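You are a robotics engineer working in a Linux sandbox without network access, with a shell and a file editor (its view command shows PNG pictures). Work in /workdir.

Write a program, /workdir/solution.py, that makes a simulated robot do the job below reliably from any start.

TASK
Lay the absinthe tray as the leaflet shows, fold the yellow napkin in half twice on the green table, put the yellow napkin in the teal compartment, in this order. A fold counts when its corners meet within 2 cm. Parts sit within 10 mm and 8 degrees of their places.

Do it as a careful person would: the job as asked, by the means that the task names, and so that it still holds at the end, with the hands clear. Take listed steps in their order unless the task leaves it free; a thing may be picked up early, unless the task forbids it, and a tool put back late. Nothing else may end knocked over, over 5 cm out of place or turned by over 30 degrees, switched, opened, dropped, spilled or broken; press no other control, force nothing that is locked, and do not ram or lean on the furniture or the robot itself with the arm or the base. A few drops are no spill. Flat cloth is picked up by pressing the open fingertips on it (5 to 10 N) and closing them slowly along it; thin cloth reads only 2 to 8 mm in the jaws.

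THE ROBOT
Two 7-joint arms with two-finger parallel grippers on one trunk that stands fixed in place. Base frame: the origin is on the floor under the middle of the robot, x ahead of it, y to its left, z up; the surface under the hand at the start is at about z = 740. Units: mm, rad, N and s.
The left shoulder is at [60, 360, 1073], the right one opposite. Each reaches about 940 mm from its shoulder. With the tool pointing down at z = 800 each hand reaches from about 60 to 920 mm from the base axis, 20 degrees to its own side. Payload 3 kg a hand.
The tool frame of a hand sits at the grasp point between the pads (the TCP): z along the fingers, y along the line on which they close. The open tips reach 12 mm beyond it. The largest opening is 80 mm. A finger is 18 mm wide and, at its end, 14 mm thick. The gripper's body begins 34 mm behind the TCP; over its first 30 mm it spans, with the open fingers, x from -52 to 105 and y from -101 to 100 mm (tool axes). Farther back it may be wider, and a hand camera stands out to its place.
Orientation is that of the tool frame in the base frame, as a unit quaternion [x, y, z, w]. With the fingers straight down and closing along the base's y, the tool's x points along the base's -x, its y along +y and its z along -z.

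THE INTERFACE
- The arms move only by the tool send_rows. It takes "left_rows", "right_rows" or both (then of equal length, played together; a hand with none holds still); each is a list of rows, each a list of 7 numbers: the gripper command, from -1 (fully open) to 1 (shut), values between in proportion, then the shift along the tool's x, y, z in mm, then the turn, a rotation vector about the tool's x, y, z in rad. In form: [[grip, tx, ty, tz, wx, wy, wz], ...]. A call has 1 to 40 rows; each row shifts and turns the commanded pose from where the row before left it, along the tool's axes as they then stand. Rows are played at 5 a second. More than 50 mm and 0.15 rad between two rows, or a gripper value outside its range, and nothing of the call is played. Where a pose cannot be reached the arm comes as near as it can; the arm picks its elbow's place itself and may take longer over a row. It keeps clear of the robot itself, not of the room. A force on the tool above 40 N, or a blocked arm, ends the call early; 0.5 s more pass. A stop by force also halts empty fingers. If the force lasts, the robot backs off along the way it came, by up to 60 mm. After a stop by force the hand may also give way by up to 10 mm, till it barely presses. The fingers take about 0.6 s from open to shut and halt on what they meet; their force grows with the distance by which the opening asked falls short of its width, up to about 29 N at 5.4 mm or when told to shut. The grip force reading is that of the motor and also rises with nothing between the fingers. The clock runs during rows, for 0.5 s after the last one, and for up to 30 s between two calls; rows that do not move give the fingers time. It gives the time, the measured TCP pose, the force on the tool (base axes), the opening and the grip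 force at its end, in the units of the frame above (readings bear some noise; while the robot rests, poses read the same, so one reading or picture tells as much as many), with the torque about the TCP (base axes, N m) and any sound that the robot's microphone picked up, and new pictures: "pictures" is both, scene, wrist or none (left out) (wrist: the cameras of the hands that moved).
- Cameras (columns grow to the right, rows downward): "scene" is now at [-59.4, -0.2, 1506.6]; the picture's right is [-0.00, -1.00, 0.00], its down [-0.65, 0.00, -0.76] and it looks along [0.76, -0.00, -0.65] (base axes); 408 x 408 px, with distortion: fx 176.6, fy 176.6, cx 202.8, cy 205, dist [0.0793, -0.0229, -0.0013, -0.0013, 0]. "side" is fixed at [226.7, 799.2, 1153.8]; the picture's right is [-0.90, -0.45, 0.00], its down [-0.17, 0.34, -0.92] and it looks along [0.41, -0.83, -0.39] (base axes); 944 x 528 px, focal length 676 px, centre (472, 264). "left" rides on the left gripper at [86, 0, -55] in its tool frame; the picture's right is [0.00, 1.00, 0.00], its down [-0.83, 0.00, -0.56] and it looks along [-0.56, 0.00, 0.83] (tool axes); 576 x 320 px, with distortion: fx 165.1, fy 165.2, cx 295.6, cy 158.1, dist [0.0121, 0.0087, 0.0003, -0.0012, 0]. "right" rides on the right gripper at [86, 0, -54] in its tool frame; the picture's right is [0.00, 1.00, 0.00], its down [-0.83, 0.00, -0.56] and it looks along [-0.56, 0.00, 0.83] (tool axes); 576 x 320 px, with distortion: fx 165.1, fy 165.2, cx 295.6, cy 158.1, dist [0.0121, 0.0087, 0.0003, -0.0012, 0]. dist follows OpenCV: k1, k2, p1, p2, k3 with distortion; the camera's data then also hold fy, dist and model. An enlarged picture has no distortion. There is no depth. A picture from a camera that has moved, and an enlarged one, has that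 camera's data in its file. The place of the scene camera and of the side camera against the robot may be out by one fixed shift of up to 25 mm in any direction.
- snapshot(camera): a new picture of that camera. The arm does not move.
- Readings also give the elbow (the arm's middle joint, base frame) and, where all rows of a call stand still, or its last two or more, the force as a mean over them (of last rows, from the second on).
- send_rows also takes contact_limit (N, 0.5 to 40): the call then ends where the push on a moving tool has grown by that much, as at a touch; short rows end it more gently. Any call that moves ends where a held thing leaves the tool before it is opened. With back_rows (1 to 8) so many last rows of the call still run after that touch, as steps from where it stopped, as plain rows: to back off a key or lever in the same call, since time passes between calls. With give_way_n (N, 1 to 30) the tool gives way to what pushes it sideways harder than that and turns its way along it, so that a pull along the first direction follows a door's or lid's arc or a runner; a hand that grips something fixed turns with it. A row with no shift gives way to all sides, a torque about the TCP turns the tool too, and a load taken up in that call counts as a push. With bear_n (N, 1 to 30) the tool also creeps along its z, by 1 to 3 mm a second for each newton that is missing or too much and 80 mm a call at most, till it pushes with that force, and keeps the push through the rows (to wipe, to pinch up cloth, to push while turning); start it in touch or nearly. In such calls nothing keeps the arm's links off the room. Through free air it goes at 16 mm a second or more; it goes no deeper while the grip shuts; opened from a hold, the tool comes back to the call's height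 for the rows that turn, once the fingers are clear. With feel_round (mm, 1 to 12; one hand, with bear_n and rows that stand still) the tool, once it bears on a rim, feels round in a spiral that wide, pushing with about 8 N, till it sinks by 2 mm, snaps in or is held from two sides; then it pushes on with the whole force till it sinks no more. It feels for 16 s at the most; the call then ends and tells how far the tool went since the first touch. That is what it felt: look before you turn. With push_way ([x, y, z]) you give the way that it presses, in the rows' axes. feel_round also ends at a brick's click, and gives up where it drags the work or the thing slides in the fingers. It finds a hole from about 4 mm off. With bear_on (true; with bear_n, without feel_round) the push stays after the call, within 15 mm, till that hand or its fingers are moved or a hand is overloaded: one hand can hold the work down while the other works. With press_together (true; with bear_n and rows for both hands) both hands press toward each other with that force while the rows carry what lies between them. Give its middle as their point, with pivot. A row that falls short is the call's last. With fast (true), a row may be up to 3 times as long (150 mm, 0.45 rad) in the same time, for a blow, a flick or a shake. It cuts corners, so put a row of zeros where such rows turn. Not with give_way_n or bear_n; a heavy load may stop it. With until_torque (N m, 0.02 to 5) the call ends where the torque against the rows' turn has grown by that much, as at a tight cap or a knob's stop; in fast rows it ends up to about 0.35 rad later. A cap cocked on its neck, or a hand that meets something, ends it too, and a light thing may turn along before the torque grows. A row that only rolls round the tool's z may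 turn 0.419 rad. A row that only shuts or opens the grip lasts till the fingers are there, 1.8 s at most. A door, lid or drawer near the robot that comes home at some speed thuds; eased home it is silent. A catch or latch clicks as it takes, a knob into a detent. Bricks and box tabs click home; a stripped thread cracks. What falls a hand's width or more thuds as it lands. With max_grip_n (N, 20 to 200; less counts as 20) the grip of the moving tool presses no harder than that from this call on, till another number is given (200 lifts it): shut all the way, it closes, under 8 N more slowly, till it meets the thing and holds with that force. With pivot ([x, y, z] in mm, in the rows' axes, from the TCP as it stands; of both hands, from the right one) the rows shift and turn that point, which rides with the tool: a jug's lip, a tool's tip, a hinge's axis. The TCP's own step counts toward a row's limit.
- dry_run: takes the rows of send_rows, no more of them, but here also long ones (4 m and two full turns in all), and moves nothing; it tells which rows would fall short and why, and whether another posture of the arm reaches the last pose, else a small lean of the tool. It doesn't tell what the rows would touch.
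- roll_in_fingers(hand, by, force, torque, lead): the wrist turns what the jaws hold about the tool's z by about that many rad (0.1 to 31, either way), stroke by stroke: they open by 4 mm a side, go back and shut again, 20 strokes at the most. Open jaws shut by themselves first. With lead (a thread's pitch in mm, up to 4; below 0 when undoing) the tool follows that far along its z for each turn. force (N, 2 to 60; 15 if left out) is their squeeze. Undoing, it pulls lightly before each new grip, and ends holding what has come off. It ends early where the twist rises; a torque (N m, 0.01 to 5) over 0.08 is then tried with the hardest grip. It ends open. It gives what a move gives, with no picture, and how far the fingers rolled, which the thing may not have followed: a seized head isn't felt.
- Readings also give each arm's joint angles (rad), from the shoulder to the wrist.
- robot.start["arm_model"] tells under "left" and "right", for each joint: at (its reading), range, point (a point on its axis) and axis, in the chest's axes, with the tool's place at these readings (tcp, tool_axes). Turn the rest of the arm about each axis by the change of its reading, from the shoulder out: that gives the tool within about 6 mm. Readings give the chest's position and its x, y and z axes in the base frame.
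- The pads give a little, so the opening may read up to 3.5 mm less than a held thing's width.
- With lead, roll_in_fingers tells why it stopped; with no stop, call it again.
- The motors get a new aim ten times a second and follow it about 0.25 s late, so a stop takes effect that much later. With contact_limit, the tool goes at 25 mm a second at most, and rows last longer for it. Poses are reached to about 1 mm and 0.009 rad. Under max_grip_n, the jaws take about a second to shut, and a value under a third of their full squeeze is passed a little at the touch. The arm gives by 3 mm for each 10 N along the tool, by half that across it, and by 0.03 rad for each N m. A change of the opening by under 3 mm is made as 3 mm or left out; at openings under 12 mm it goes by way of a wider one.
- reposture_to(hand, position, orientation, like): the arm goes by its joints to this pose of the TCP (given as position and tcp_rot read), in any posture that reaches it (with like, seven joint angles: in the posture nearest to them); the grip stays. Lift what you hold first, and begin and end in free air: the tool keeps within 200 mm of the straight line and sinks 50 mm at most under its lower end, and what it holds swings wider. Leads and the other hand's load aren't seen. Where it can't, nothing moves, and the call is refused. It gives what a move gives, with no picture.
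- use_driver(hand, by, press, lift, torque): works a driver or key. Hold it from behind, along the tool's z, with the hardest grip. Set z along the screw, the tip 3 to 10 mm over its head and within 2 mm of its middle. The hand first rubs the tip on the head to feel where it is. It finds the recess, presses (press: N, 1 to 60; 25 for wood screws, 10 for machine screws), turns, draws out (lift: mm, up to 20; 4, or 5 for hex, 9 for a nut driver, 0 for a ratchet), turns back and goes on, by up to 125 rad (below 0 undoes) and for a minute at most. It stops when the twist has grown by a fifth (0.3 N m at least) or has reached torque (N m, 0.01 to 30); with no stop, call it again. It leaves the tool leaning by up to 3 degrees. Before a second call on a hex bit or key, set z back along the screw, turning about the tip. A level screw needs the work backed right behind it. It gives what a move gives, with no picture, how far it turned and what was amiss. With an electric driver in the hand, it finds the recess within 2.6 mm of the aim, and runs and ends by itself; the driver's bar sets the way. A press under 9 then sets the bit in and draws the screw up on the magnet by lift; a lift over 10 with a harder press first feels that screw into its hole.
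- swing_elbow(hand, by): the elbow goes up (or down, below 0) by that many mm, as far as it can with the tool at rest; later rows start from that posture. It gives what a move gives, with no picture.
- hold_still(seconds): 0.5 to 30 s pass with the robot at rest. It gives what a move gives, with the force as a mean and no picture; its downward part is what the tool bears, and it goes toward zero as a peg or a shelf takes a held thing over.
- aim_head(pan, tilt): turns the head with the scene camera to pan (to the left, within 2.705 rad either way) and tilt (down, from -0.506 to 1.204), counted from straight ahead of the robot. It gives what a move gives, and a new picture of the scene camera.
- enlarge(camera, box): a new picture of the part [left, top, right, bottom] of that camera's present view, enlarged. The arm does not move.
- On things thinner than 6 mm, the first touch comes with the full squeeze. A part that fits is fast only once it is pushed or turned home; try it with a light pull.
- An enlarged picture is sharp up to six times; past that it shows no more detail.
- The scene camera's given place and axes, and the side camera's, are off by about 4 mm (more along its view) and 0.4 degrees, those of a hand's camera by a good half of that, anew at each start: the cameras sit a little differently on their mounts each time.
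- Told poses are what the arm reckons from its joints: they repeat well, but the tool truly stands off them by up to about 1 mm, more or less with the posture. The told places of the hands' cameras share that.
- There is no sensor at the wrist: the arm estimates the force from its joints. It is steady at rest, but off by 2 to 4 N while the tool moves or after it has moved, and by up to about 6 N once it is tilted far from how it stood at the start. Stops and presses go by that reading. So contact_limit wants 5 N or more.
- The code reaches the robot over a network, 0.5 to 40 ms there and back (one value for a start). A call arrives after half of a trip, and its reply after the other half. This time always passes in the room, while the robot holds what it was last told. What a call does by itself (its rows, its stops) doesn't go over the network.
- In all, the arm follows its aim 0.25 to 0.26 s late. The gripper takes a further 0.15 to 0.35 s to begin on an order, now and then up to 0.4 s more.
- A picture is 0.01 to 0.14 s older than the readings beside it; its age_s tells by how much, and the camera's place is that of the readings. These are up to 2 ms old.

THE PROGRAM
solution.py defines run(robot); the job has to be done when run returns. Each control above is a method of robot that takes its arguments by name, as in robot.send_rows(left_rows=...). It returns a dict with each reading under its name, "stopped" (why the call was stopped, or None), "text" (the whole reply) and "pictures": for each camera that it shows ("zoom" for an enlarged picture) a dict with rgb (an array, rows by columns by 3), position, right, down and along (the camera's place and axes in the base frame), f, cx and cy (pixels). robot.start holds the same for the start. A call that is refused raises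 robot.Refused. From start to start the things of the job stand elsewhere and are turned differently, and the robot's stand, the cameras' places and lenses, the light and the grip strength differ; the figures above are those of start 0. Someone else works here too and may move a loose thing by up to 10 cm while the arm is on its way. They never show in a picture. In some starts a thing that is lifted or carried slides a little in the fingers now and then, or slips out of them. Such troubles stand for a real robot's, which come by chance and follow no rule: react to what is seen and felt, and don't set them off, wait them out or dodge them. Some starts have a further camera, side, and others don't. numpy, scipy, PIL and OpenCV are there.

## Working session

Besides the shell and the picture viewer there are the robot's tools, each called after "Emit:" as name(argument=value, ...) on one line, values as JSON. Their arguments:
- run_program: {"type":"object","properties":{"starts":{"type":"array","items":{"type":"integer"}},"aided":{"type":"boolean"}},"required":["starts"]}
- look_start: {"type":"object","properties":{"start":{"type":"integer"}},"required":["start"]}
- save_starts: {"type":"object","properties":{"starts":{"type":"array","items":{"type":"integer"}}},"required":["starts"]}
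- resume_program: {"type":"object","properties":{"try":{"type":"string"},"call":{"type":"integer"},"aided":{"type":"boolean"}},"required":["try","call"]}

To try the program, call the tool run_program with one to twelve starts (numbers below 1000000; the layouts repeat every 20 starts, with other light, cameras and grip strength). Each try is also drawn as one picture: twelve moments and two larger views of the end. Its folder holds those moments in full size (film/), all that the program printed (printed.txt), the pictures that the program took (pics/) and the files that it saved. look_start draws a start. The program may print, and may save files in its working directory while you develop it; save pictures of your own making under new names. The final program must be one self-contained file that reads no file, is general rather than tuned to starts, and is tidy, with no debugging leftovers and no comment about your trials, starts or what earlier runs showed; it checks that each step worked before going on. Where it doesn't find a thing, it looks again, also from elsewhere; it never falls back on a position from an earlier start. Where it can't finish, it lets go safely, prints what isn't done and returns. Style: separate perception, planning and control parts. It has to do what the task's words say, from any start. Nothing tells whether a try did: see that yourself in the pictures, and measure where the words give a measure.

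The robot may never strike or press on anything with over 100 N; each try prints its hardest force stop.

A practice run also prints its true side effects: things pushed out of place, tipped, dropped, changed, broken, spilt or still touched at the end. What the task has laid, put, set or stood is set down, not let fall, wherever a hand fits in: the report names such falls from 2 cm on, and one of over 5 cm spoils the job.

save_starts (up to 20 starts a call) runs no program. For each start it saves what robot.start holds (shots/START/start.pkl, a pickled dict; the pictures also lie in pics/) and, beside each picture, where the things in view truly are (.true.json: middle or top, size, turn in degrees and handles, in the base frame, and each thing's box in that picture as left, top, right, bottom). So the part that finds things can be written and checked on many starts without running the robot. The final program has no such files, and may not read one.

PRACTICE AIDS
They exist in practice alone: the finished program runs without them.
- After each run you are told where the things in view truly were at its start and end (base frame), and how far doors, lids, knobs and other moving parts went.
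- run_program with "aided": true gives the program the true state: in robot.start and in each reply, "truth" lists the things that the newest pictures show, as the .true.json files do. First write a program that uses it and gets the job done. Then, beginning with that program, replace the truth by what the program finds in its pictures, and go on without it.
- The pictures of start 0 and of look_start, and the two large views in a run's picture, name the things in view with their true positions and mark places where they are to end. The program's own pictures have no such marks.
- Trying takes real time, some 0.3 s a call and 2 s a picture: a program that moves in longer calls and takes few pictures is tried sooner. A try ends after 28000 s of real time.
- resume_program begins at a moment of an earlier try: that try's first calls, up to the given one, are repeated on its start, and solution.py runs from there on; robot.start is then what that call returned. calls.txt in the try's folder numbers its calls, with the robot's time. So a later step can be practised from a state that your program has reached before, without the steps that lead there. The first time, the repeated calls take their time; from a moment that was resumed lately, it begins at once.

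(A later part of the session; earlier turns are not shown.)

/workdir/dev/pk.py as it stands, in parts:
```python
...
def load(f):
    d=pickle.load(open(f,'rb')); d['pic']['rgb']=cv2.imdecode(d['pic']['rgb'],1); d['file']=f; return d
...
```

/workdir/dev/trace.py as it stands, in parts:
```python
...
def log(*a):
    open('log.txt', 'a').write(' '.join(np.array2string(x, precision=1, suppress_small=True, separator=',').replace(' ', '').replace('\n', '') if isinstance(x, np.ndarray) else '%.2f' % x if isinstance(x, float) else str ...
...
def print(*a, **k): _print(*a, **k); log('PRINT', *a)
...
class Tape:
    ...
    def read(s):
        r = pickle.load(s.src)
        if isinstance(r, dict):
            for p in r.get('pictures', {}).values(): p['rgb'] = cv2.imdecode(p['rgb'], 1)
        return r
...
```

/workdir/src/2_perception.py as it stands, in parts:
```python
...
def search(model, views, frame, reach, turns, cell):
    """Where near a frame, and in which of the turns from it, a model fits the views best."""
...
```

```bash
cd /workdir; cat > dev/tape.py <<'EOF'
import pickle,re,sys,glob,numpy as np
np.set_printoptions(precision=1,suppress=True,linewidth=200)
def tape(run):
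    f=open(run+'/tape.pkl','rb'); out=[]
    while True:
        try: r=pickle.load(f)
        except EOFError: return out
        if isinstance(r,dict): r.pop('pictures',None)
        out.append(r)
def marks(run,pat): return [int(l.rsplit('#',1)[1]) for l in open(run+'/log.txt') if re.search(pat,l)]
EOF
cat > /tmp/t.py <<'EOF'
exec(open('/workdir/dev/tape.py').read())
for s in (426,431,428,430,432,433,436,434):
    run='runs/066_start%d'%s; T=tape(run); a=marks(run,'NAP press left')[0]; b=marks(run,'NAP pinch')[1]; m=marks(run,'NAP press right')[0]
    print('==',s)
    for i in range(a,min(b+1,m+9)):
        r=T[i]; h='left' if i<m else 'right'
        print(i,h[0],'dt %.1f'%(r['time_s']-T[i-1]['time_s']),np.array(r[h+'_position']),np.array(r[h+'_contact_force']),r[h+'_opening'],r[h+'_finger_force'],(r['stopped'] or '')[:50])
EOF
python3 /tmp/t.py
```

```text
== 426
150 l dt 1.1 [573.8 162.9 760.1] [ 0.4 -1.2 -0.9] 59.8 0.0 
151 l dt 1.4 [573.8 162.6 755.1] [ 0.4 -1.1  2.1] 59.8 0.0 
152 l dt 1.1 [574.1 162.5 755. ] [-1.2 -0.5  9.2] 59.8 0.6 
153 l dt 6.4 [574.7 163.7 755.1] [-1.1  1.4 10.3] 3.2 27.8 
154 l dt 1.5 [573.8 162.6 779.8] [ 0.2 -0.3 -0.6] 3.2 27.8 
155 r dt 1.6 [664.6  76.8 760.2] [-0.5  0.2 -0.1] 46.2 0.0 
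156 r dt 1.3 [664.3  76.9 755.2] [-0.5  1.1  1.1] 46.5 0.2 
157 r dt 1.1 [664.5  77.1 755.1] [-1.2  0.6  3.4] 46.2 0.0 
158 r dt 6.7 [664.4  77.3 755. ] [-2.1  0.1  4.2] 2.8 28.2 
159 r dt 0.7 [664.3  77.2 755.2] [-1.5  0.4  0.8] 2.8 28.3 
160 r dt 1.2 [663.5  76.8 780.5] [-0.9  1.6 -1. ] 2.8 28.0 
== 431
238 l dt 1.1 [579.   63.5 760. ] [-1.   1.2  0.5] 60.2 0.1 
239 l dt 1.3 [579.   64.4 755.2] [-0.5  0.4  2.6] 60.2 0.0 
240 l dt 1.2 [579.3  64.1 755.1] [-2.1  1.5  9. ] 60.2 0.0 
241 l dt 6.9 [579.9  63.9 755.3] [-0.9  0.6  7.8] 2.9 29.8 
242 l dt 1.5 [579.   64.  779.7] [-1.3  0.   0.2] 2.9 30.5 
243 r dt 1.4 [670.9 -22.  759.5] [1.9 0.1 0. ] 46.1 0.2 
244 r dt 1.3 [671.  -21.6 754.7] [2.1 0.1 0.7] 46.1 0.1 
245 r dt 1.1 [671.1 -21.9 753.9] [1.9 0.4 1.6] 46.1 0.0 
246 r dt 5.4 [670.8 -22.2 753.9] [2.2 0.1 1. ] 3.2 18.5 
247 r dt 0.7 [670.7 -22.1 755. ] [ 2.1 -0.2  0.3] 3.2 19.1 
248 r dt 1.1 [670.5 -20.9 779.7] [2.3 0.4 0.2] 3.2 18.4 
== 428
204 l dt 1.1 [570.2  59.7 760. ] [-2.7 -0.2  2.1] 59.9 0.0 
205 l dt 1.3 [569.9  59.6 755.7] [-2.5  0.   5.7] 59.9 0.1 
206 l dt 1.1 [570.2  59.4 755.6] [-2.   1.7  9.8] 59.9 0.1 
207 l dt 10.6 [571.3  59.2 756. ] [-2.5  1.   8.9] 5.0 9.3 
208 l dt 1.5 [569.3  59.7 779.9] [-1.6 -0.8 -0.9] 4.5 7.3 
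209 r dt 1.3 [661.7 -26.  760.5] [0.4 0.7 1.3] 46.2 0.0 
210 r dt 1.4 [662.4 -25.4 756.1] [-0.2  0.5  4.9] 46.2 0.3 
211 r dt 1.1 [662.4 -25.4 756.1] [-0.2  0.6  4.9] 46.2 0.2 
212 r dt 5.8 [662.  -25.1 756.1] [0.5 0.8 4.4] 2.5 40.0 
213 r dt 0.7 [662.1 -25.  756.1] [-0.3  0.4  3.5] 2.5 40.0 
214 r dt 1.2 [661.2 -26.3 780.1] [-1.2  0.6  0.3] 2.5 40.6 
== 430
151 l dt 1.1 [377.4   0.7 759.6] [2.9 1.7 0.5] 59.5 0.0 
152 l dt 1.3 [378.3   0.6 755.5] [1.6 1.1 1.6] 59.5 0.0 
153 l dt 1.1 [378.5   0.4 755.3] [0.6 2.2 7.8] 59.5 0.0 
154 l dt 7.4 [378.4   0.3 755.5] [0.8 2.  8. ] 2.9 22.7 
155 l dt 1.5 [378.3   0.6 780.6] [ 1.4  0.7 -1.9] 2.9 23.1 
156 r dt 1.5 [470.2 -84.5 759.6] [-0.6  1.4 -0.7] 46.4 0.0 
157 r dt 1.3 [470.3 -84.3 756. ] [-1.1  2.2  0.8] 46.4 0.3 
158 r dt 1.1 [470.3 -84.3 756. ] [-1.1  2.2  0.7] 46.4 0.2 
159 r dt 8.9 [470.1 -83.8 756.1] [-1.6  1.4  2.8] 7.4 8.4 
160 r dt 0.7 [470.2 -83.7 756.3] [-0.8  1.2  0.8] 6.4 5.6 
161 r dt 1.6 [469.5 -84.7 781.2] [ 1.5  1.4 -1.7] 2.2 22.7 
== 432
168 l dt 1.1 [377.4  -0.1 759.8] [0.8 0.3 0. ] 59.8 0.0 
169 l dt 1.4 [377.3   0.  755.6] [0.7 1.7 1.4] 59.8 0.0 
170 l dt 1.1 [377.6  -0.3 755.4] [-1.   2.2  9.3] 59.8 0.0 
171 l dt 7.0 [377.6  -0.7 755.3] [-0.6  1.2  9.2] 13.6 12.4 
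172 l dt 1.5 [377.1   0.4 781.3] [ 0.5  0.  -1.6] 2.9 14.4 
173 r dt 1.4 [469.4 -84.4 760.2] [ 1.2 -0.9 -0.1] 46.4 0.1 
174 r dt 2.1 [469.7 -84.2 755.6] [1.2 0.9 3.2] 45.5 0.1 
175 r dt 1.1 [469.7 -84.2 755.6] [1.1 0.9 3.1] 45.5 0.0 
176 r dt 9.3 [469.3 -84.  755.5] [0.2 1.1 3.2] 7.5 9.0 
177 r dt 1.3 [469.3 -84.7 756.6] [-0.2  1.4  0.5] 2.0 19.7 
178 r dt 1.2 [468.7 -85.2 780.5] [-0.3  1.1 -1.8] 2.0 20.2 
== 433
256 l dt 1.1 [477.9  61.7 759.8] [ 0.4  1.6 -0.2] 59.6 0.1 
257 l dt 1.4 [478.   62.6 755.6] [0.6 0.6 3.2] 59.5 0.1 
258 l dt 1.1 [478.1  62.6 755.5] [0.7 0.7 7.3] 59.5 0.0 
259 l dt 7.0 [478.2  62.2 755.5] [1.  0.1 7.6] 3.6 20.0 
260 l dt 1.6 [477.5  62.5 780.8] [0.8 0.2 0.1] 3.5 19.8 
261 r dt 1.5 [571.5 -20.3 760. ] [ 0.1 -0.9  0.3] 46.2 0.1 
262 r dt 1.4 [572.1 -20.5 756.5] [-1.2  0.5  3.3] 46.2 0.0 
263 r dt 1.1 [572.1 -20.5 756.5] [-1.3  0.5  3.3] 46.2 0.1 
264 r dt 10.3 [572.1 -20.4 756.5] [ 0.2 -1.9  4.8] 1.9 10.3 
265 r dt 1.7 [570.4 -21.4 757.8] [ 1.1 -3.   0. ] 45.5 0.1 
266 r dt 1.3 [570.8 -21.1 756.5] [ 0.4 -2.3  2.8] 45.5 0.0 
267 r dt 1.2 [571.1 -20.9 756.4] [-0.6 -2.7  4.6] 45.4 0.0 
268 r dt 6.5 [571.1 -21.  756.4] [-0.3 -1.8  4. ] 2.1 20.1 
269 r dt 1.2 [571.1 -21.2 757.7] [-0.5 -0.8 -0.1] 45.6 0.1 
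== 436
156 l dt 1.1 [460.9  64.9 760.4] [-1.   1.2  0.8] 60.1 0.0 
157 l dt 1.3 [461.1  64.7 755.2] [-0.2  0.8  2.7] 60.1 0.1 
158 l dt 1.2 [461.4  64.6 755. ] [-1.9  0.8  9.6] 59.8 0.2 
159 l dt 7.8 [461.4  64.4 755.1] [-0.5 -0.3  5.5] 3.2 29.0 
160 l dt 1.5 [460.7  65.  779.3] [-1.3  0.9  0.5] 3.1 29.1 
161 r dt 1.5 [551.8 -22.2 760. ] [ 0.7 -0.1  0.7] 45.8 0.0 
162 r dt 1.4 [551.8 -22.2 756. ] [-0.1 -0.2  3.6] 45.8 0.1 
163 r dt 1.1 [551.8 -22.2 756. ] [-0.1  0.   3.8] 45.8 0.1 
164 r dt 6.2 [551.2 -21.5 755.6] [0.4 0.3 4. ] 2.0 28.9 
165 r dt 1.6 [551.9 -21.9 759. ] [ 2.2 -0.6 -0.6] 46.0 0.0 
166 r dt 1.3 [552.4 -21.6 755.6] [0.  0.  3.5] 46.1 0.2 
167 r dt 1.2 [552.7 -21.4 755.5] [-0.6 -1.   4.7] 46.1 0.6 
168 r dt 5.5 [552.2 -21.2 755.7] [-0.8 -0.8  6.3] 2.0 28.8 
169 r dt 1.6 [551.1 -22.6 757.3] [ 1.5 -2.  -0.5] 45.9 0.0 
== 434
164 l dt 1.1 [524.8  21.5 759.7] [1.4 0.5 1.4] 60.0 0.0 
165 l dt 1.4 [524.8  21.4 755.6] [1.4 0.4 4.3] 60.0 0.1 
166 l dt 1.1 [525.1  21.3 755.5] [0.5 1.  7.5] 60.0 0.0 
167 l dt 5.0 [525.9  21.6 756.1] [ 1.6 -0.9  0.3] 7.8 0.7 stopped in row 13 (left hand): the held thing left
168 l dt 1.7 [525.9  21.6 756.2] [ 1.5 -1.4 -0.1] 2.9 25.9 
169 l dt 1.6 [525.9  21.8 784. ] [ 3.  -1.5  0.1] 2.9 25.9 
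170 r dt 1.3 [616.4 -64.  760.3] [-0.5  0.6  1.6] 46.2 0.1 
171 r dt 1.3 [616.7 -63.5 754.8] [0.4 1.6 2.1] 46.2 0.1 
172 r dt 1.1 [616.8 -63.3 754.7] [-0.5  1.4  5.2] 46.2 0.1 
173 r dt 5.8 [616.9 -63.5 755.2] [0.1 0.7 4.7] 3.0 24.1 
174 r dt 0.8 [616.4 -63.4 755.3] [0.3 1.  2.2] 3.0 24.0 
175 r dt 1.1 [616.1 -63.9 779.2] [-1.   1.2 -2.1] 3.0 24.1 
```

```bash
cd /workdir; ls runs | sed 's/_start.*//' | uniq -c | xargs; ls -lt dev | head -30; cat dev/c4.py | head -80
```

```text
1 002 1 003 1 004 1 005 2 006 3 007 6 008 4 009 4 010 1 011 1 012 1 013 4 014 1 015 1 016 8 017 4 018 4 019 4 020 4 021 12 022 6 023 2 024 12 025 1 026 1 027 1 028 12 029 12 030 12 031 6 032 1 033 1 034 1 035 1 036 1 037 1 038 1 039 1 040 1 041 1 042 1 043 1 044 12 045 1 046 1 047 1 048 12 049 12 050 6 051 4 052 1 053 9 054 12 055 1 056 6 057 1 058 12 059 4 060 12 061 12 062 6 063 12 064 6 065 12 066
total 376
-rw-r--r-- 1 agent agent   416 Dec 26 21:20 tape.py
-rw-r--r-- 1 agent agent   544 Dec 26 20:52 fk.sh
-rw-r--r-- 1 agent agent   174 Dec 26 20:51 v1.py
-rw-r--r-- 1 agent agent  5545 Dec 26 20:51 fake.py
-rw-r--r-- 1 agent agent  9497 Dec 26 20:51 trace.py
-rw-r--r-- 1 agent agent  1407 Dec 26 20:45 pv.py
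-rw-r--r-- 1 agent agent   189 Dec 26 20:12 b.sh
-rw-r--r-- 1 agent agent  1218 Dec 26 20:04 t_head2.py
-rw-r--r-- 1 agent agent  1774 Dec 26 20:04 t_head.py
-rw-r--r-- 1 agent agent  2177 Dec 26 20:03 t_cl.py
-rw-r--r-- 1 agent agent  1128 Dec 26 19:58 t_sp.py
-rw-r--r-- 1 agent agent   609 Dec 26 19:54 t_surv2.py
-rw-r--r-- 1 agent agent  1148 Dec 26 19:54 t_surv.py
-rw-r--r-- 1 agent agent   931 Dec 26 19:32 t_held.py
-rw-r--r-- 1 agent agent  1400 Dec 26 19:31 t_find.py
-rw-r--r-- 1 agent agent  1219 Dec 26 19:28 prof.py
-rw-r--r-- 1 agent agent   878 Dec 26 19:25 geo.py
-rw-r--r-- 1 agent agent  6391 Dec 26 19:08 c4.py
-rw-r--r-- 1 agent agent  3393 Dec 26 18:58 c3.py
-rw-r--r-- 1 agent agent   545 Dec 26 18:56 wid.py
-rw-r--r-- 1 agent agent  6107 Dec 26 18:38 c2.py
-rw-r--r-- 1 agent agent  3954 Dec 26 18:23 c1.py
-rw-r--r-- 1 agent agent  1051 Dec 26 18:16 pk.py
-rw-r--r-- 1 agent agent  1572 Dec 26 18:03 k1.py
-rw-r--r-- 1 agent agent  7833 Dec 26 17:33 aided_eyes.py
-rwxr-xr-x 1 agent agent   200 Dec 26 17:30 b_aided.sh
-rw-r--r-- 1 agent agent   845 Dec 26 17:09 plan_test.py
-rw-r--r-- 1 agent agent  1373 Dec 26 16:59 h1.py
-rw-r--r-- 1 agent agent   797 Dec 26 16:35 e38.py

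def variant(tag):
    for i in range(99):
        try:
            os.mkdir('/tmp/var_%s_%d' % (tag, i)); return i
        except FileExistsError: pass
def tilted(pose, rotvec):
    R = Rotation.from_rotvec(rotvec) * Rotation.from_matrix(tool_axes(pose)) * Rotation.from_euler('y', math.pi)
    a = R.as_euler('ZYX') * [1, -1, -1]; a[0] = pose[3] + wrap(a[0] - pose[3]); return np.array([*pose[:3], *a])
def carry_r(f, end, keys, holds, **kw):
    keys = np.array(keys, float); frames = placed(end, keys * [1, 1, 1, 0]); P = pair_paths(frames, holds); ax = heading(end[3] + math.pi / 2)
    f.arms.move({h: [tilted(p, ax * r) for p, r in zip(P[h], keys[:, 3])] for h in HANDS}, slack=15, **kw)
def keys2(y0, kind):
    k = [(-210, -y0, 140, 0), (-200, -y0, 130, 0)]
    if kind == 0: return k + [(-105, -y0 / 2, 55, 0), (-45, -y0 / 5, 8, 0), (0, 0, 8, 0)]
    if kind == 1: return k + [(-105, -y0 / 2, 55, .2), (-45, -y0 / 5, 14, .35), (0, 0, 14, .35)]
    if kind == 2: return k + [(-105, -y0 / 2, 75, .5), (-45, -y0 / 5, 48, .8), (0, 0, 48, .8), (0, 0, 20, .35), (0, 0, 8, 0)]
    if kind == 3: return k + [(-150, -y0 / 2, 92, 0), (-105, 0, 55, 0), (-45, 0, 8, 0), (0, 0, 8, 0)]
    if kind == 4: return k + [(-105, -y0 * .8, 55, 0), (-45, -y0 / 2, 8, 0), (0, 0, 8, 0)]
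def fold1(f, kind):
    arms = f.arms; corners = f.eyes.truth['napkin']
    frame, holds = f.planner.side_pinches(corners)
    for hand, path in pair_paths([shifted(frame, UP * 190)], holds).items(): f.worker.travel(hand, path[0], 60)
    laying = f.planner.first_laying(holds, f.postures())
    f.carry([shifted(frame, UP * 50), shifted(frame, UP * 4)], holds, step=30)
    arms.wait(HANDS, 6, bear_n=7); arms.jaws(HANDS, 0, jaw_step=4, rest=0, bear_n=7); arms.wait(HANDS, 3)
    frame, holds = f.holds(frame[3]); hanging = shifted(frame, UP * 172)
    f.carry([hanging], holds, step=15)
    f.carry([(hanging + laying[0]) / 2, laying[0]], holds, step=20, turn=0.08, rest=3)
    k = [(-180, 0, 140, 0)]
    k += [[(-120, 0, 97, 0), (0, 0, 6, 0)], [(-120, 0, 97, .2), (-20, 0, 16, .4), (0, 0, 16, .4)],
          [(-120, 0, 97, .5), (-40, 0, 50, .8), (0, 0, 50, .8), (0, 0, 20, .35), (0, 0, 6, 0)],
          [(-120, 0, 97, .5), (-40, 0, 50, .8), (0, 0, 50, .8), (-8, 0, 20, .35), (-12, 0, 6, 0)]][kind]
    end = shifted(laying[-1], -UP * 6)
    if kind == 0: carry_r(f, end, [(-180,0,150,0),(-120,0,97,0),(0,0,6,0)], holds, step=48)
    else: carry_r(f, end, [(-250,0,172,0)], holds, step=15, rest=3); carry_r(f, end, [(-250,0,152,0),(-170,0,122,0),(-100,0,80,0),(0,0,6,0)], holds, step=30)
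    f.let_go(); f.middle = placed(laying[-1], (-55, 0, -18))
def fold2(f, lays):
    arms = f.arms; C = f.eyes.headshot(f.middle, 300, 'strip'); c = C[0] + C[3] - C[1] - C[2]
    strip = np.array([*C.mean(0)[:2], TABLE + 1, bearing(c) - math.pi / 2])
    f.pinch_crease(strip); f.eyes.corners('pinch2')
    way, across = strip[3] + math.pi / 2, heading(strip[3])
    frame, holds = f.holds(way)
    f.carry([placed(frame, (-20, 0, TABLE + 190.5 - frame[2], 0))], holds, step=15, rest=2)
    arms.nudge({'left': -12 * across, 'right': 12 * across}, step=1, contact_limit=5)
    frame, holds = f.holds(way)
    laying = f.planner.second_laying(holds, f.postures()); end = shifted(laying[-1], -UP * 8)
    loose = placed(laying[-1], (-150, 70, -22))
    for n, (y0, kind) in enumerate(lays):
        k, step = dict(skim=([(-280,-y0,185,0),(-280,-y0,152,0),(-190,-.55*y0,125,0),(-105,-.1*y0,78,0),(-20,0,8,0),(0,0,8,0)], 30),
                       fast=([(-210,-y0,185,0),(-210,-y0,152,0),(-150,-y0/2,97,0),(-105,0,60,0),(-30,0,8,0),(0,0,8,0)], 45),
                       slow=([(-210,-y0,185,0)] + keys2(y0, 3), 15))[kind]
        if n: carry_r(f, end, [(-105, -15, 100, 0), (-155, -y0, 185, 0), k[0]], holds, step=25, rest=3)
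        else: f.carry([placed(end, k[0])], holds, step=20, turn=0.07, rest=3)
        carry_r(f, end, k[1:], holds, step=step)
        C = f.eyes.headshot(loose, 150, 'lay_%d_%s' % (y0, kind))
    f.let_go(); f.middle = placed(laying[-1], (-75, -5, -18))

def diag(f, tag, P):
    C = f.eyes.headshot(P, 300, tag); c = np.array([t for n, t in f.eyes.raw.items() if n.endswith('napkin')][0]['centre'])
    L = seen_from([*C.mean(0), bearing(C.mean(0) - c)], C)
    log('DIAG', tag, 'S %.1f' % max(np.linalg.norm(a - b) for a in C for b in C), L.round().astype(int)); return C, c
def release(f, pose, way, kind):
    arms = f.arms
    if kind == 0:
        arms.jaws(['right'], 36, jaw_step=12, rest=0)
        arms.move({'right': [shifted(pose, 12 * way + UP * 12), shifted(pose, 25 * way + UP * 60)]}, step=10, slack=10)
    if kind == 1:
        arms.play({'right': [np.append(pose, 54)]}, rest=1)
        arms.play({'right': [shifted(pose, 22 * way + UP * 3)]}, step=11, rest=2)
        arms.move({'right': [shifted(pose, 24 * way + UP * 60)]}, step=10, slack=10)
    if kind == 2:
        arms.play({'right': [np.append(pose, 76)]}, rest=4)
        arms.move({'right': [shifted(pose, UP * 60)]}, step=10, slack=10)
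def cycle(f, kind, tray):
    arms = f.arms
    if not f.clamp(f.push_to_edge()): raise Trouble('clamp')
    if tray: path, way = f.planner.tray_laying()
    else:
        p = arms.pose('right'); way = heading(math.pi); end = np.array([f.scene['table'][0] + 70, p[1], TABLE + 14, math.pi])
```

```bash
cd /workdir; for r in 054 056 060 061 062 063 064; do for s in runs/${r}_*; do echo -n "$(basename $s): "; grep -i -E 'pinch2|pinch 2|lay_|lay ' $s/log.txt | head -2 | cut -c1-110 | tr '\n' ' '; echo; done; done | cut -c1-260; grep -n -A22 'def pinch_crease' runs/064*/solution.py | head -26 | cut -d- -f3- | cut -c1-140
```

```text
054_start104: 
054_start124: 
054_start144: 
054_start164: 
054_start24: 
054_start4: 
054_start44: 
054_start64: 
054_start84: 
056_start0: 
060_start2: 
060_start3: 
060_start4: 
060_start5: 
061_start260: 
061_start261: 
061_start263: NAP pinch2 S 306.3 [[154,-6,0],[-150,1,1],[-153,3,0],[149,2,0]] at [482.5,70.2,741.2] open 3.6 3.4 t 77.5 
061_start264: NAP pinch2 S 307.0 [[154,-6,0],[-149,1,1],[-153,3,0],[148,2,0]] at [532.,29.,741.2] open 3.5 2.5 t 77.7 NAP lay_30_3 S 15.7 [[9,-5,0],[-6,0,1],[-4,3,0],[1,3,0]] at [488.2,11.,741.2] open 3.5 2.8 t 91.1 
061_start265: NAP pinch2 S 306.4 [[154,-7,0],[-149,-1,0],[-153,4,0],[148,3,0]] at [529.,70.8,741.] open 3.0 2.6 t 74.8 NAP lay_45_4 S 14.3 [[6,-7,-1],[-6,1,1],[-1,5,0],[1,1,-1]] at [482.,56.,741.8] open 3.3 2.6 t 87.8 
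061_start268: 
061_start275: 
061_start276: NAP pinch2 S 302.1 [[152,-14,0],[-143,-10,0],[-150,-3,0],[140,27,0]] at [385.,122.8,741.] open 2.1 3.6 t 76.2 NAP lay_65_0 S 93.6 [[10,-13,-2],[-11,-32,-2],[-33,-3,-2],[35,48,7]] at [357.,72.2,743.2] open 2.1 3.8 t 91.0 
061_start278: 
061_start279: 
061_start280: 
061_start284: 
062_start300: NAP pinch2 S 303.3 [[152,-5,10],[-148,-2,-8],[-151,2,-8],[146,5,4]] at [522.,129.,748.5] open 4.2 2.8 t 73.3 NAP lay_0_3 S 15.1 [[7,-7,-1],[-5,-1,1],[-4,3,0],[2,5,-1]] at [515.,33.8,741.8] open 4.5 3.1 t 87.2 
062_start301: NAP pinch2 S 307.1 [[154,-7,0],[-149,1,1],[-153,4,0],[147,2,0]] at [431.8,30.,741.2] open 3.5 2.6 t 77.6 NAP lay_0_3 S 17.1 [[7,-8,-1],[-5,3,1],[-3,4,0],[2,1,-1]] at [382.5,38.2,741.8] open 3.5 2.9 t 90.5 
062_start304: NAP pinch2 S 305.7 [[154,-8,0],[-150,1,0],[-152,5,0],[147,1,0]] at [529.8,28.8,741.] open 5.0 2.5 t 78.8 NAP lay_25_3 S 28.1 [[13,-13,0],[-5,-2,0],[-5,8,0],[-3,7,0]] at [484.,17.5,741.] open 2.8 2.8 t 92.7 
062_start305: NAP pinch2 S 307.8 [[154,-7,0],[-149,1,1],[-153,5,0],[148,1,0]] at [530.8,69.,741.2] open 3.0 2.6 t 95.5 NAP lay_65_0 S 15.1 [[6,-1,-1],[-6,-4,1],[-4,-1,0],[4,6,-1]] at [490.5,49.2,741.8] open 3.3 2.6 t 108.7 
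062_start308: NAP pinch2 S 307.9 [[155,-7,1],[-148,0,0],[-153,6,0],[146,1,0]] at [580.8,66.5,741.2] open 3.1 2.6 t 79.7 NAP lay_65_0 S 10.4 [[5,-5,-1],[-3,-4,1],[-1,4,0],[0,5,-1]] at [537.,-9.5,741.8] open 3.1 2.6 t 93.2 
062_start319: NAP pinch2 S 306.4 [[155,-6,1],[-148,0,0],[-151,6,0],[145,0,0]] at [532.8,9.2,741.2] open 3.4 2.0 t 80.2 NAP lay_65_3 S 52.7 [[10,5,0],[-5,-22,0],[-11,-13,0],[6,30,0]] at [500.8,0.2,741.] open 4.2 2.2 t 94.1 
062_start320: NAP pinch2 S 304.0 [[154,-4,14],[-146,-2,-5],[-149,3,-5],[141,3,-5]] at [523.5,127.2,745.8] open 4.6 2.6 t 83. NAP lay_0_3 S 26.0 [[8,-12,-2],[-3,-2,1],[-4,10,0],[-1,4,0]] at [518.8,26.5,742.8] open 5.2 2.6 t 96.5 
062_start321: NAP pinch2 S 306.4 [[154,-6,0],[-150,1,1],[-152,4,0],[148,1,0]] at [431.8,29.8,741.2] open 3.7 2.7 t 79.1 NAP lay_45_3 S 20.1 [[4,1,0],[-4,-7,0],[-2,-5,0],[2,12,1]] at [389.2,27.8,741.2] open 4.1 3.1 t 92.0 
062_start324: NAP pinch2 S 306.4 [[153,-6,0],[-149,1,1],[-153,4,0],[148,1,0]] at [532.,29.,741.2] open 3.4 2.6 t 72.8 NAP lay_25_3 S 12.2 [[6,-4,-1],[-6,0,1],[-2,1,0],[2,2,-1]] at [483.8,13.2,741.8] open 3.6 2.6 t 85.9 
062_start325: NAP pinch2 S 305.6 [[154,-5,0],[-149,-2,0],[-152,4,0],[147,2,0]] at [533.5,70.,741.] open 4.1 2.9 t 79.1 NAP lay_65_3 S 17.1 [[9,-6,0],[-3,-4,2],[-5,4,0],[-1,6,0]] at [484.2,54.2,741.5] open 3.4 3.1 t 92.4 
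062_start328: NAP pinch2 S 305.6 [[153,-6,0],[-149,0,0],[-152,1,0],[148,5,0]] at [582.8,69.5,741.] open 3.7 2.8 t 76.8 NAP lay_45_3 S 12.2 [[6,-6,-1],[-4,0,1],[-2,2,0],[-1,4,-1]] at [533.8,-5.8,741.8] open 3.9 2.8 t 90.3 
062_start339: NAP pinch2 S 306.4 [[153,-7,0],[-149,1,1],[-153,4,0],[148,2,0]] at [530.5,9.5,741.2] open 3.7 2.8 t 73.9 NAP lay_25_3 S 13.2 [[6,-6,-1],[-4,2,1],[-2,3,0],[1,1,-1]] at [481.5,14.5,741.8] open 3.8 3.1 t 86.9 
063_start304: 
063_start319: 
063_start324: 
063_start339: 
063_start344: 
063_start359: 
064_start341: NAP pinch2 S 307.0 [[154,-5,0],[-148,0,0],[-153,3,0],[147,2,0]] at [431.8,28.2,741.5] open 3.6 3.6 t 79.8 NAP lay_35_skim S 12.4 [[6,-7,-1],[-4,1,1],[-2,2,0],[0,4,-1]] at [382.2,34.,741.8] open 3.6 3.6 t 91.9 
064_start345: NAP pinch2 S 305.6 [[154,-5,1],[-148,-1,0],[-152,5,0],[146,1,0]] at [530.8,66.8,741.2] open 2.9 1.8 t 74.0 NAP lay_35_fast S 12.7 [[4,-5,-1],[-3,-4,1],[-3,2,0],[2,7,0]] at [488.2,48.5,742.] open 2.9 1.8 t 83.9 
064_start348: NAP pinch2 S 307.0 [[154,-5,0],[-149,-1,1],[-153,2,0],[148,4,0]] at [582.8,66.8,741.2] open 3.1 2.5 t 79.8 NAP lay_35_skim S 14.4 [[8,-5,0],[-6,0,0],[-4,2,0],[1,3,0]] at [534.,-3.,741.5] open 3.3 2.9 t 92.2 
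064_start361: NAP pinch2 S 305.6 [[154,-5,1],[-149,-1,0],[-151,5,0],[146,1,0]] at [430.8,28.5,741.2] open 3.1 2.6 t 66.9 NAP lay_35_fast S 11.6 [[5,-6,-1],[-5,0,1],[1,3,0],[-1,3,-1]] at [381.5,34.5,741.8] open 3.4 2.9 t 76.6 
064_start364: NAP pinch2 S 307.7 [[154,-5,0],[-149,-1,1],[-153,2,0],[148,4,0]] at [534.2,29.8,741.2] open 3.2 2.6 t 78.7 NAP lay_0_fast S 12.5 [[6,-5,-1],[-5,1,1],[-4,2,0],[2,2,-1]] at [486.5,11.,741.8] open 3.5 2.6 t 88.9 
064_start365: NAP pinch2 S 305.6 [[153,-6,0],[-149,2,1],[-152,4,0],[148,0,0]] at [530.,67.5,741.2] open 4.2 2.7 t 75.8 NAP lay_0_fast S 19.7 [[7,-10,-1],[-4,2,1],[-3,7,0],[1,1,-1]] at [482.5,52.2,741.8] open 4.5 2.9 t 85.8 
064_start368: NAP pinch2 S 307.0 [[154,-6,0],[-149,0,1],[-153,3,0],[148,3,0]] at [582.2,69.,741.2] open 4.0 3.0 t 77.1 NAP lay_70_skim S 15.8 [[6,-8,-1],[-2,-1,1],[-3,4,0],[-1,6,-1]] at [532.5,-6.2,741.8] open 4.0 3.0 t 89.2 
064_start379: NAP pinch2 S 306.3 [[154,-5,0],[-149,1,1],[-153,3,0],[148,2,0]] at [532.,8.8,741.2] open 4.1 3.0 t 78.8 NAP lay_30_slow S 12.0 [[6,-5,-1],[-4,-2,1],[-2,3,0],[0,4,-1]] at [483.2,32.8,741.8] open 4.4 3.2 t 91.5 
064_start381: NAP pinch2 S 307.8 [[155,-6,1],[-148,1,0],[-153,6,0],[146,-1,0]] at [431.,28.,741.2] open 3.1 2.6 t 70.5 NAP lay_70_skim S 13.0 [[6,-5,-1],[-4,-1,1],[-3,4,0],[0,2,-1]] at [382.2,35.8,741.8] open 3.2 2.7 t 82.5 
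064_start384: NAP pinch2 S 308.5 [[155,-6,0],[-148,1,1],[-154,5,0],[147,1,0]] at [532.2,49.2,741.2] open 3.9 3.1 t 76.2 NAP lay_30_slow S 12.5 [[5,-6,-1],[-4,-2,1],[-3,3,0],[1,6,-1]] at [483.,11.,741.8] open 4.2 3.1 t 89.6 
064_start399: NAP pinch2 S 306.4 [[153,-7,0],[-150,1,1],[-153,4,0],[149,2,0]] at [532.2,8.8,741.2] open 3.7 1.9 t 76.6 NAP lay_0_skim S 12.8 [[7,-3,0],[-5,3,2],[-4,1,0],[2,-1,0]] at [485.2,13.2,741.5] open 4.0 1.9 t 88.0 
064_start401: NAP pinch2 S 307.0 [[155,-5,0],[-148,0,0],[-152,5,0],[146,0,0]] at [432.5,29.,741.5] open 3.1 2.4 t 69.4 NAP lay_0_skim S 22.4 [[9,-12,-1],[-5,4,1],[-4,7,0],[0,1,0]] at [424.,33.5,742.] open 3.1 2.7 t 80.3 
runs/064_start341/solution.py:1106:    def pinch_crease(self, strip):
        """Pinches up a ridge at the open edges, then takes that ridge at the first crease too."""
        arms, pinches = self.arms, self.planner.crease_pinches(strip)
        across = heading(strip[3])
        self.worker.travel('left', shifted(pinches['left'], UP * 150 - 60 * across), 60)
        self.worker.travel('right', shifted(pinches['right'], UP * 150 + 40 * across), 46)
        for heights in ((60, 82), (24, 46), (19, 41)):
            arms.move({hand: [shifted(pinches[hand], UP * z)] for hand, z in zip(HANDS, heights)},
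                      step=30, rest=2 * (heights[0] < 20))
        arms.press('left', 7, TABLE + 15.2)
        arms.jaws(['left'], 0, jaw_step=4, rest=3)
        arms.nudge({'left': UP * 28.5}, step=10, rest=2)
        arms.nudge({'right': -UP * 22}, step=11, rest=2)
        arms.press('right', 3, TABLE + 15.6)
        arms.jaws(['right'], 0, jaw_step=4, rest=3)
        arms.nudge({'right': UP * 1.5})
        height = arms.pose('right')[2] + 25 - strip[2]
        arms.play({hand: [shifted(pose, UP * height)] for hand, pose in pinches.items()}, step=10)

    def fold_second(self):
        arms = self.arms
        self.look_from_above('left', self.middle, -45 * DEG, 260)
        strip = self.eyes.strip('left', self.middle)

runs/064_start345/solution.py:1106:    def pinch_crease(self, strip):
        """Pinches up a ridge at the open edges, then takes that ridge at the first crease too."""grep: runs/054_start104/log.txt: No such file or directory
grep: runs/054_start124/log.txt: No such file or directory
grep: runs/054_start144/log.txt: No such file or directory
grep: runs/054_start164/log.txt: No such file or directory
grep: runs/054_start24/log.txt: No such file or directory
grep: runs/054_start4/log.txt: No such file or directory
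grep: runs/054_start44/log.txt: No such file or directory
grep: runs/054_start64/log.txt: No such file or directory
grep: runs/054_start84/log.txt: No such file or directory
grep: runs/056_start0/log.txt: No such file or directory
```

```bash
cd /workdir; ls; wc -l src/*; ls runs | tail -20
```

```text
dev
pics
runs
shots
solution.py
src
start0
   60 src/0_head.py
   98 src/1_geometry.py
  469 src/2_perception.py
  370 src/3_planning.py
  158 src/3b_cloth_planning.py
  110 src/4_control.py
  230 src/5_task.py
  218 src/6_cloth.py
 1713 total
064_start399
064_start401
065_start420
065_start421
065_start422
065_start423
065_start424
065_start425
066_start426
066_start427
066_start428
066_start429
066_start430
066_start431
066_start432
066_start433
066_start434
066_start435
066_start436
066_start437
```

```bash
cd /workdir; cat src/0_head.py src/3b_cloth_planning.py
```

```text
"""Lay the absinthe tray, fold the napkin twice and put it in the teal compartment.

Units are mm and rad. A pose is [x, y, z, yaw, pitch, roll] of a tool in the base frame, with
all angles zero for fingers down and the camera toward the robot. A frame is [x, y, z, yaw] of
an upright thing, taken at the middle of its foot.
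"""
import itertools
import math
from collections import namedtuple

import cv2
import numpy as np
from scipy import ndimage, optimize
from scipy.spatial.transform import Rotation

# ======================================================================== the things

HANDS = ('left', 'right')
SIDE = {'left': 1, 'right': -1}
OTHER = {'left': 'right', 'right': 'left'}
UP = np.array([0.0, 0.0, 1.0])
DEG = math.pi / 180

TABLE = 740.0
NAPKIN_SIDE = 300.0
PARTS = ('carafe', 'saucer', 'glass', 'spoon', 'cube')  # in the leaflet's order
HEIGHT = {'carafe': 108, 'saucer': 18, 'glass': 127, 'spoon': 4, 'cube': 16, 'rest': 18}
SYMMETRY = {'carafe': 24, 'saucer': 24, 'glass': 24, 'spoon': 1, 'cube': 4}

# In the tray's frame y points to the end with the rings; in the spoon's, x points to its tip.
SMALL_RING = (61.4, 103.8, 6.0)
LARGE_RING = (-39.5, 103.8, 6.0)
COMPARTMENT = (0.0, -66.0, 6.0)
BLADE_MIDDLE = 25.3
PLACES = {'carafe': SMALL_RING, 'saucer': LARGE_RING, 'glass': (*LARGE_RING[:2], 11),
          'spoon': (LARGE_RING[0] - BLADE_MIDDLE, LARGE_RING[1], 138), 'cube': (*LARGE_RING[:2], 140)}
SUPPORT = {'carafe': 'tray', 'saucer': 'tray', 'glass': 'saucer', 'spoon': 'glass', 'cube': 'spoon'}

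# Upright prisms that enclose each thing: x, y, half length, half width, rounding, top.
SOLIDS = {
    'table': [(350, 0, 350, 2000, 0, 0)],
    'carafe': [(0, 0, 0, 0, 27, 80), (0, 0, 0, 0, 17, 108)],
    'saucer': [(0, 0, 0, 0, 55, 18)],
    'glass': [(0, 0, 0, 0, 37, 127)],
    'spoon': [(-42, 0, 33, 5, 1, 4), (33, 0, 27, 4, 16, 4)],
    'cube': [(0, 0, 8, 8, 0, 16)],
    'rest': [(0, 0, 120, 25, 0, 18)],
    'tray': [(0, 0, 107, 172, 0, 6), (104.5, 0, 3, 172, 0, 22), (-104.5, 0, 3, 172, 0, 22),
             (0, 169.5, 107, 3, 0, 22), (0, -169.5, 107, 3, 0, 22), (0, 38, 107, 4, 0, 22)],
    'leaflet': [(100 + s / 2, 0, 100 - s / 2, 212, 0, 1.75 * (s + 25)) for s in range(0, 150, 25)],
}


class Trouble(Exception):
    """A step went wrong in a way that another look and another try may mend."""


class Unfinished(Exception):
    """A step could not be done."""


FIRST_BIAS = {'left': 4, 'right': 2}
SECOND_BIAS = [-6, -6]
FOUR_LAYERS = 2.1
SWERVES = [30, 42, 54, 36, 62, 48, 30, 56]


def pair_paths(frames, holds):
    """Both hands ride as one body: the paths of poses in its frame along a list of frames."""
    paths = {}
    for hand, hold in holds.items():
        path = np.array([placed(frame, hold) for frame in frames])
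        path[:, 3] += wound(hand, path[0])[3] - path[0, 3]
        paths[hand] = list(path)
    return paths


class ClothPlanner:
    """Where the hands go for each fold, and for taking the folded napkin to the tray.

    A fold is made by pinching the crease at both ends, lifting it till both halves hang, and
    laying them down again. The two creases lie at 45 degrees to the table's front edge, so
    that the loose corners end up pointing to that edge, where they can be taken together.
    """

    FIRST_WAY, SECOND_WAY = -45 * DEG, 45 * DEG
    FIRST_LAYING = [(-180, 0, 172, 0), (-180, 0, 150, 0), (-120, 0, 97, 0), (0, 0, 6, 0)]
    TRAY_LAYING = [(-185, 0, 230), (-185, 0, 190), (-140, 0, 150), (-50, 0, 60), (0, 0, 8)]
    HANGING = np.array([(x * width, y, z) for z, width in ((60, 70), (100, 108), (150, 60), (205, 0))
                        for x in (-1, 0, 1) for y in (-20, 20)], float)

    def __init__(self, planner):
        self.planner, self.scene = planner, planner.scene

    def hand_cost(self, paths, opening):
        return sum((strain(hand, np.array(path))
                    + self.planner.crowding(hand, np.array(path), opening, ('table',))).max()
                   for hand, path in paths.items())

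    def cloth_cost(self, points, skip=('table',)):
        return sum(8 * (max(0, 35 - gap.min()) / 35) ** 2 for gap in self.planner.gaps(points, skip))

    @staticmethod
    def side_pinches(corners):
        """The frame of the first crease, and the hands on its ends."""
        near_left, near_right, far_right, far_left = corners
        way = bearing(far_left - near_left + far_right - near_right)
        frame = np.array([*corners.mean(axis=0)[:2], TABLE + 13, way])
        holds = {}
        for hand, middle in zip(HANDS, ((near_left + far_left) / 2, (near_right + far_right) / 2)):
            x, y, _ = seen_from(frame, middle)
            holds[hand] = pose_at((x - FIRST_BIAS[hand], y - 20 * SIDE[hand], 0), -SIDE[hand] * math.pi / 2)
        return frame, holds

    def room_making(self, corners):
        """How far to the left the flat napkin has to slide for both hands to fit over its sides."""
        frame, holds = self.side_pinches(corners)
        slides = np.arange(-150, 151, 30)
        costs = [self.hand_cost(pair_paths([placed(frame, (0, slide, 0, 0))], holds), 60)
                 + self.cloth_cost(corners + [0, slide, 2]) * (slide != 0)
                 + 2 * (slide != 0) + abs(slide) / 100 for slide in slides]
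        if min(costs) >= IMPOSSIBLE:
            raise Unfinished('there is no room to take the napkin')
        return slides[np.argmin(costs)]

    @staticmethod
    def crease_pinches(strip):
        """The hands across a strip, whose frame lies mid on its open edges, x to the crease."""
        return {'left': wound('left', placed(strip, (3, SECOND_BIAS[0], 0, 0, 15 * DEG, 0))),
                'right': wound('right', placed(strip, (128, SECOND_BIAS[1], 0, math.pi, 15 * DEG, 0)))}

    @staticmethod
    def swerving(swerve):
        """The second laying. Its sideways start evens out the sag at the strip's open edges."""
        return [(-210, -swerve, 185, 0), (-210, -swerve, 140, 0), (-200, -swerve, 130, 0),
                (-150, -swerve / 2, 92, 0), (-105, 0, 55, 0), (-45, 0, 8, 0), (0, 0, 8, 0)]

    def lane(self, x, z, way, laying, holds, postures, cost_of):
        """The frame in which a laying keeps best off the things on either side."""
        nearest, options = self.scene['table'][0] + x, []
        for end in lattice(nearest + np.arange(0, 121, 40), range(-200, 201, 20), (z,), (way,)):
            detour = abs(end[1] + 25) / 100 + (end[0] - nearest) / 80 + max(0, 540 - end[0]) / 40
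            options.append((cost_of(end) + detour, end))
        bound, best = IMPOSSIBLE, None
        for cost, end in sorted(options, key=lambda option: option[0]):
            if cost < bound:
                paths = pair_paths(placed(end, laying), holds)
                cost += self.hand_cost(paths, 30) + sum(
                    self.planner.linkages[hand].rehearsal(angles, [pose, *paths[hand]])
                    for hand, (pose, angles) in postures.items())
                if cost < bound:
                    bound, best = cost, end
        if best is None:
            raise Unfinished('there is no room to fold the napkin')
        return best

    def first_lane(self, holds, postures):
        def cost_of(end):
            strip = placed(end, (-130, 0, 2, 0))
            pinches = {hand: [pose] for hand, pose in self.crease_pinches(strip).items()}
            return (self.hand_cost(pinches, 60)
                    + self.cloth_cost(placed(end, lattice(range(-200, 26, 25), (-155, 155), (-8,)))))
        return self.lane(204, TABLE + 13, self.FIRST_WAY, self.FIRST_LAYING, holds, postures, cost_of)

    def second_lane(self, holds, postures):
        def cost_of(end):
            closed = placed(end, (0, -80, 0))
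            pushes = [pose_at(closed - [x, 0, 0]) for x in (0, 90)]
            clamp = pose_at((self.scene['table'][0], closed[1], TABLE + 15), math.pi / 2, 0, 0.4)
            return (self.hand_cost({'right': [*pushes, clamp]}, 44)
                    + self.cloth_cost(placed(end, lattice(range(-225, 1, 25), (-115, 85), (-10,)))))
        laying = self.swerving(30)[:1] + self.swerving(65)
        return self.lane(198, TABLE + 15.5, self.SECOND_WAY, laying, holds, postures, cost_of)

    def edge_clamp(self, tip, lean):
        """Paths that bring one finger under the corners that overhang the table, and shut on them."""
        front, wide = self.scene['table'][0], 80
        overhang, deep = front - tip[0], min(28, wide * math.sin(lean) - 9)
        out = max(8, overhang + 2 - deep * math.tan(lean))

        def lower_tip(before, z, opening):
            pose = pinch_pose((front - before, tip[1], TABLE + z), 12, math.pi / 2, 0, lean)
            return np.append(shifted(pose, -tool_axes(pose)[:, 1] * max(opening, 4) / 2), opening)

        under = lower_tip(max(out, overhang + 10), -deep, wide)
        above = shifted(under, (30, 0, 160))
        above[5] /= 2
        closing = [lower_tip(out, -deep, wide), lower_tip(max(6, out - 8), -0.35 * deep, wide),
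                   lower_tip(8, 1, wide - 10), lower_tip(6, 6, 16), lower_tip(6, 6, 0)]
        return [above, shifted(under, UP * 50), under], closing

    @staticmethod
    def peeling(clamp):
        """From the clamp up and over the table, till the napkin hangs."""
        return [shifted([*clamp[:5], clamp[5] * lean], by) for by, lean in (
            ((3, 0, 30), 1), ((40, 0, 110), 0.55), ((110, 0, 200), 0.15), ((150, 0, 250), 0))]

    def tray_laying(self):
        """The right hand's path along the best diagonal of the compartment."""
        tray, linkage, options = self.scene['tray'], self.planner.linkages['right'], []
        for way in tray[3] + spins(4) + math.pi / 4:
            end = np.array([*placed(tray, COMPARTMENT) + 52 * heading(way) + UP * 14, way])
            path = np.array([within_reach('right', placed(end, (*point, -math.pi / 2, 0, 0)))
                             for point in self.TRAY_LAYING])
            path[:, 3] = np.unwrap(path[:, 3])
            dense = divided(path, step_counts(path, 30, 1))
            cloth = self.planner.hand_points('right', path[:2] * [1, 1, 1, 1, 0, 0], self.HANGING)
            lying = placed(end, lattice((-52,), (-106, 106), (20, 60)))
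            cost = (self.hand_cost({'right': [path[0], *dense, shifted(path[-1], UP * 60)]}, 50)
                    + 3 * self.cloth_cost(np.vstack([*cloth[:, 1:], lying]), ('table', 'tray'))
                    + linkage.rehearsal(linkage.natural(path[0]), path)
                    + 5 * np.abs(path[:, 4:]).max())
            options.append((cost, list(path)))
        cost, path = min(options, key=lambda option: option[0])
        if cost >= IMPOSSIBLE:
            raise Trouble('no way to lay the napkin in the compartment')
        return path
```

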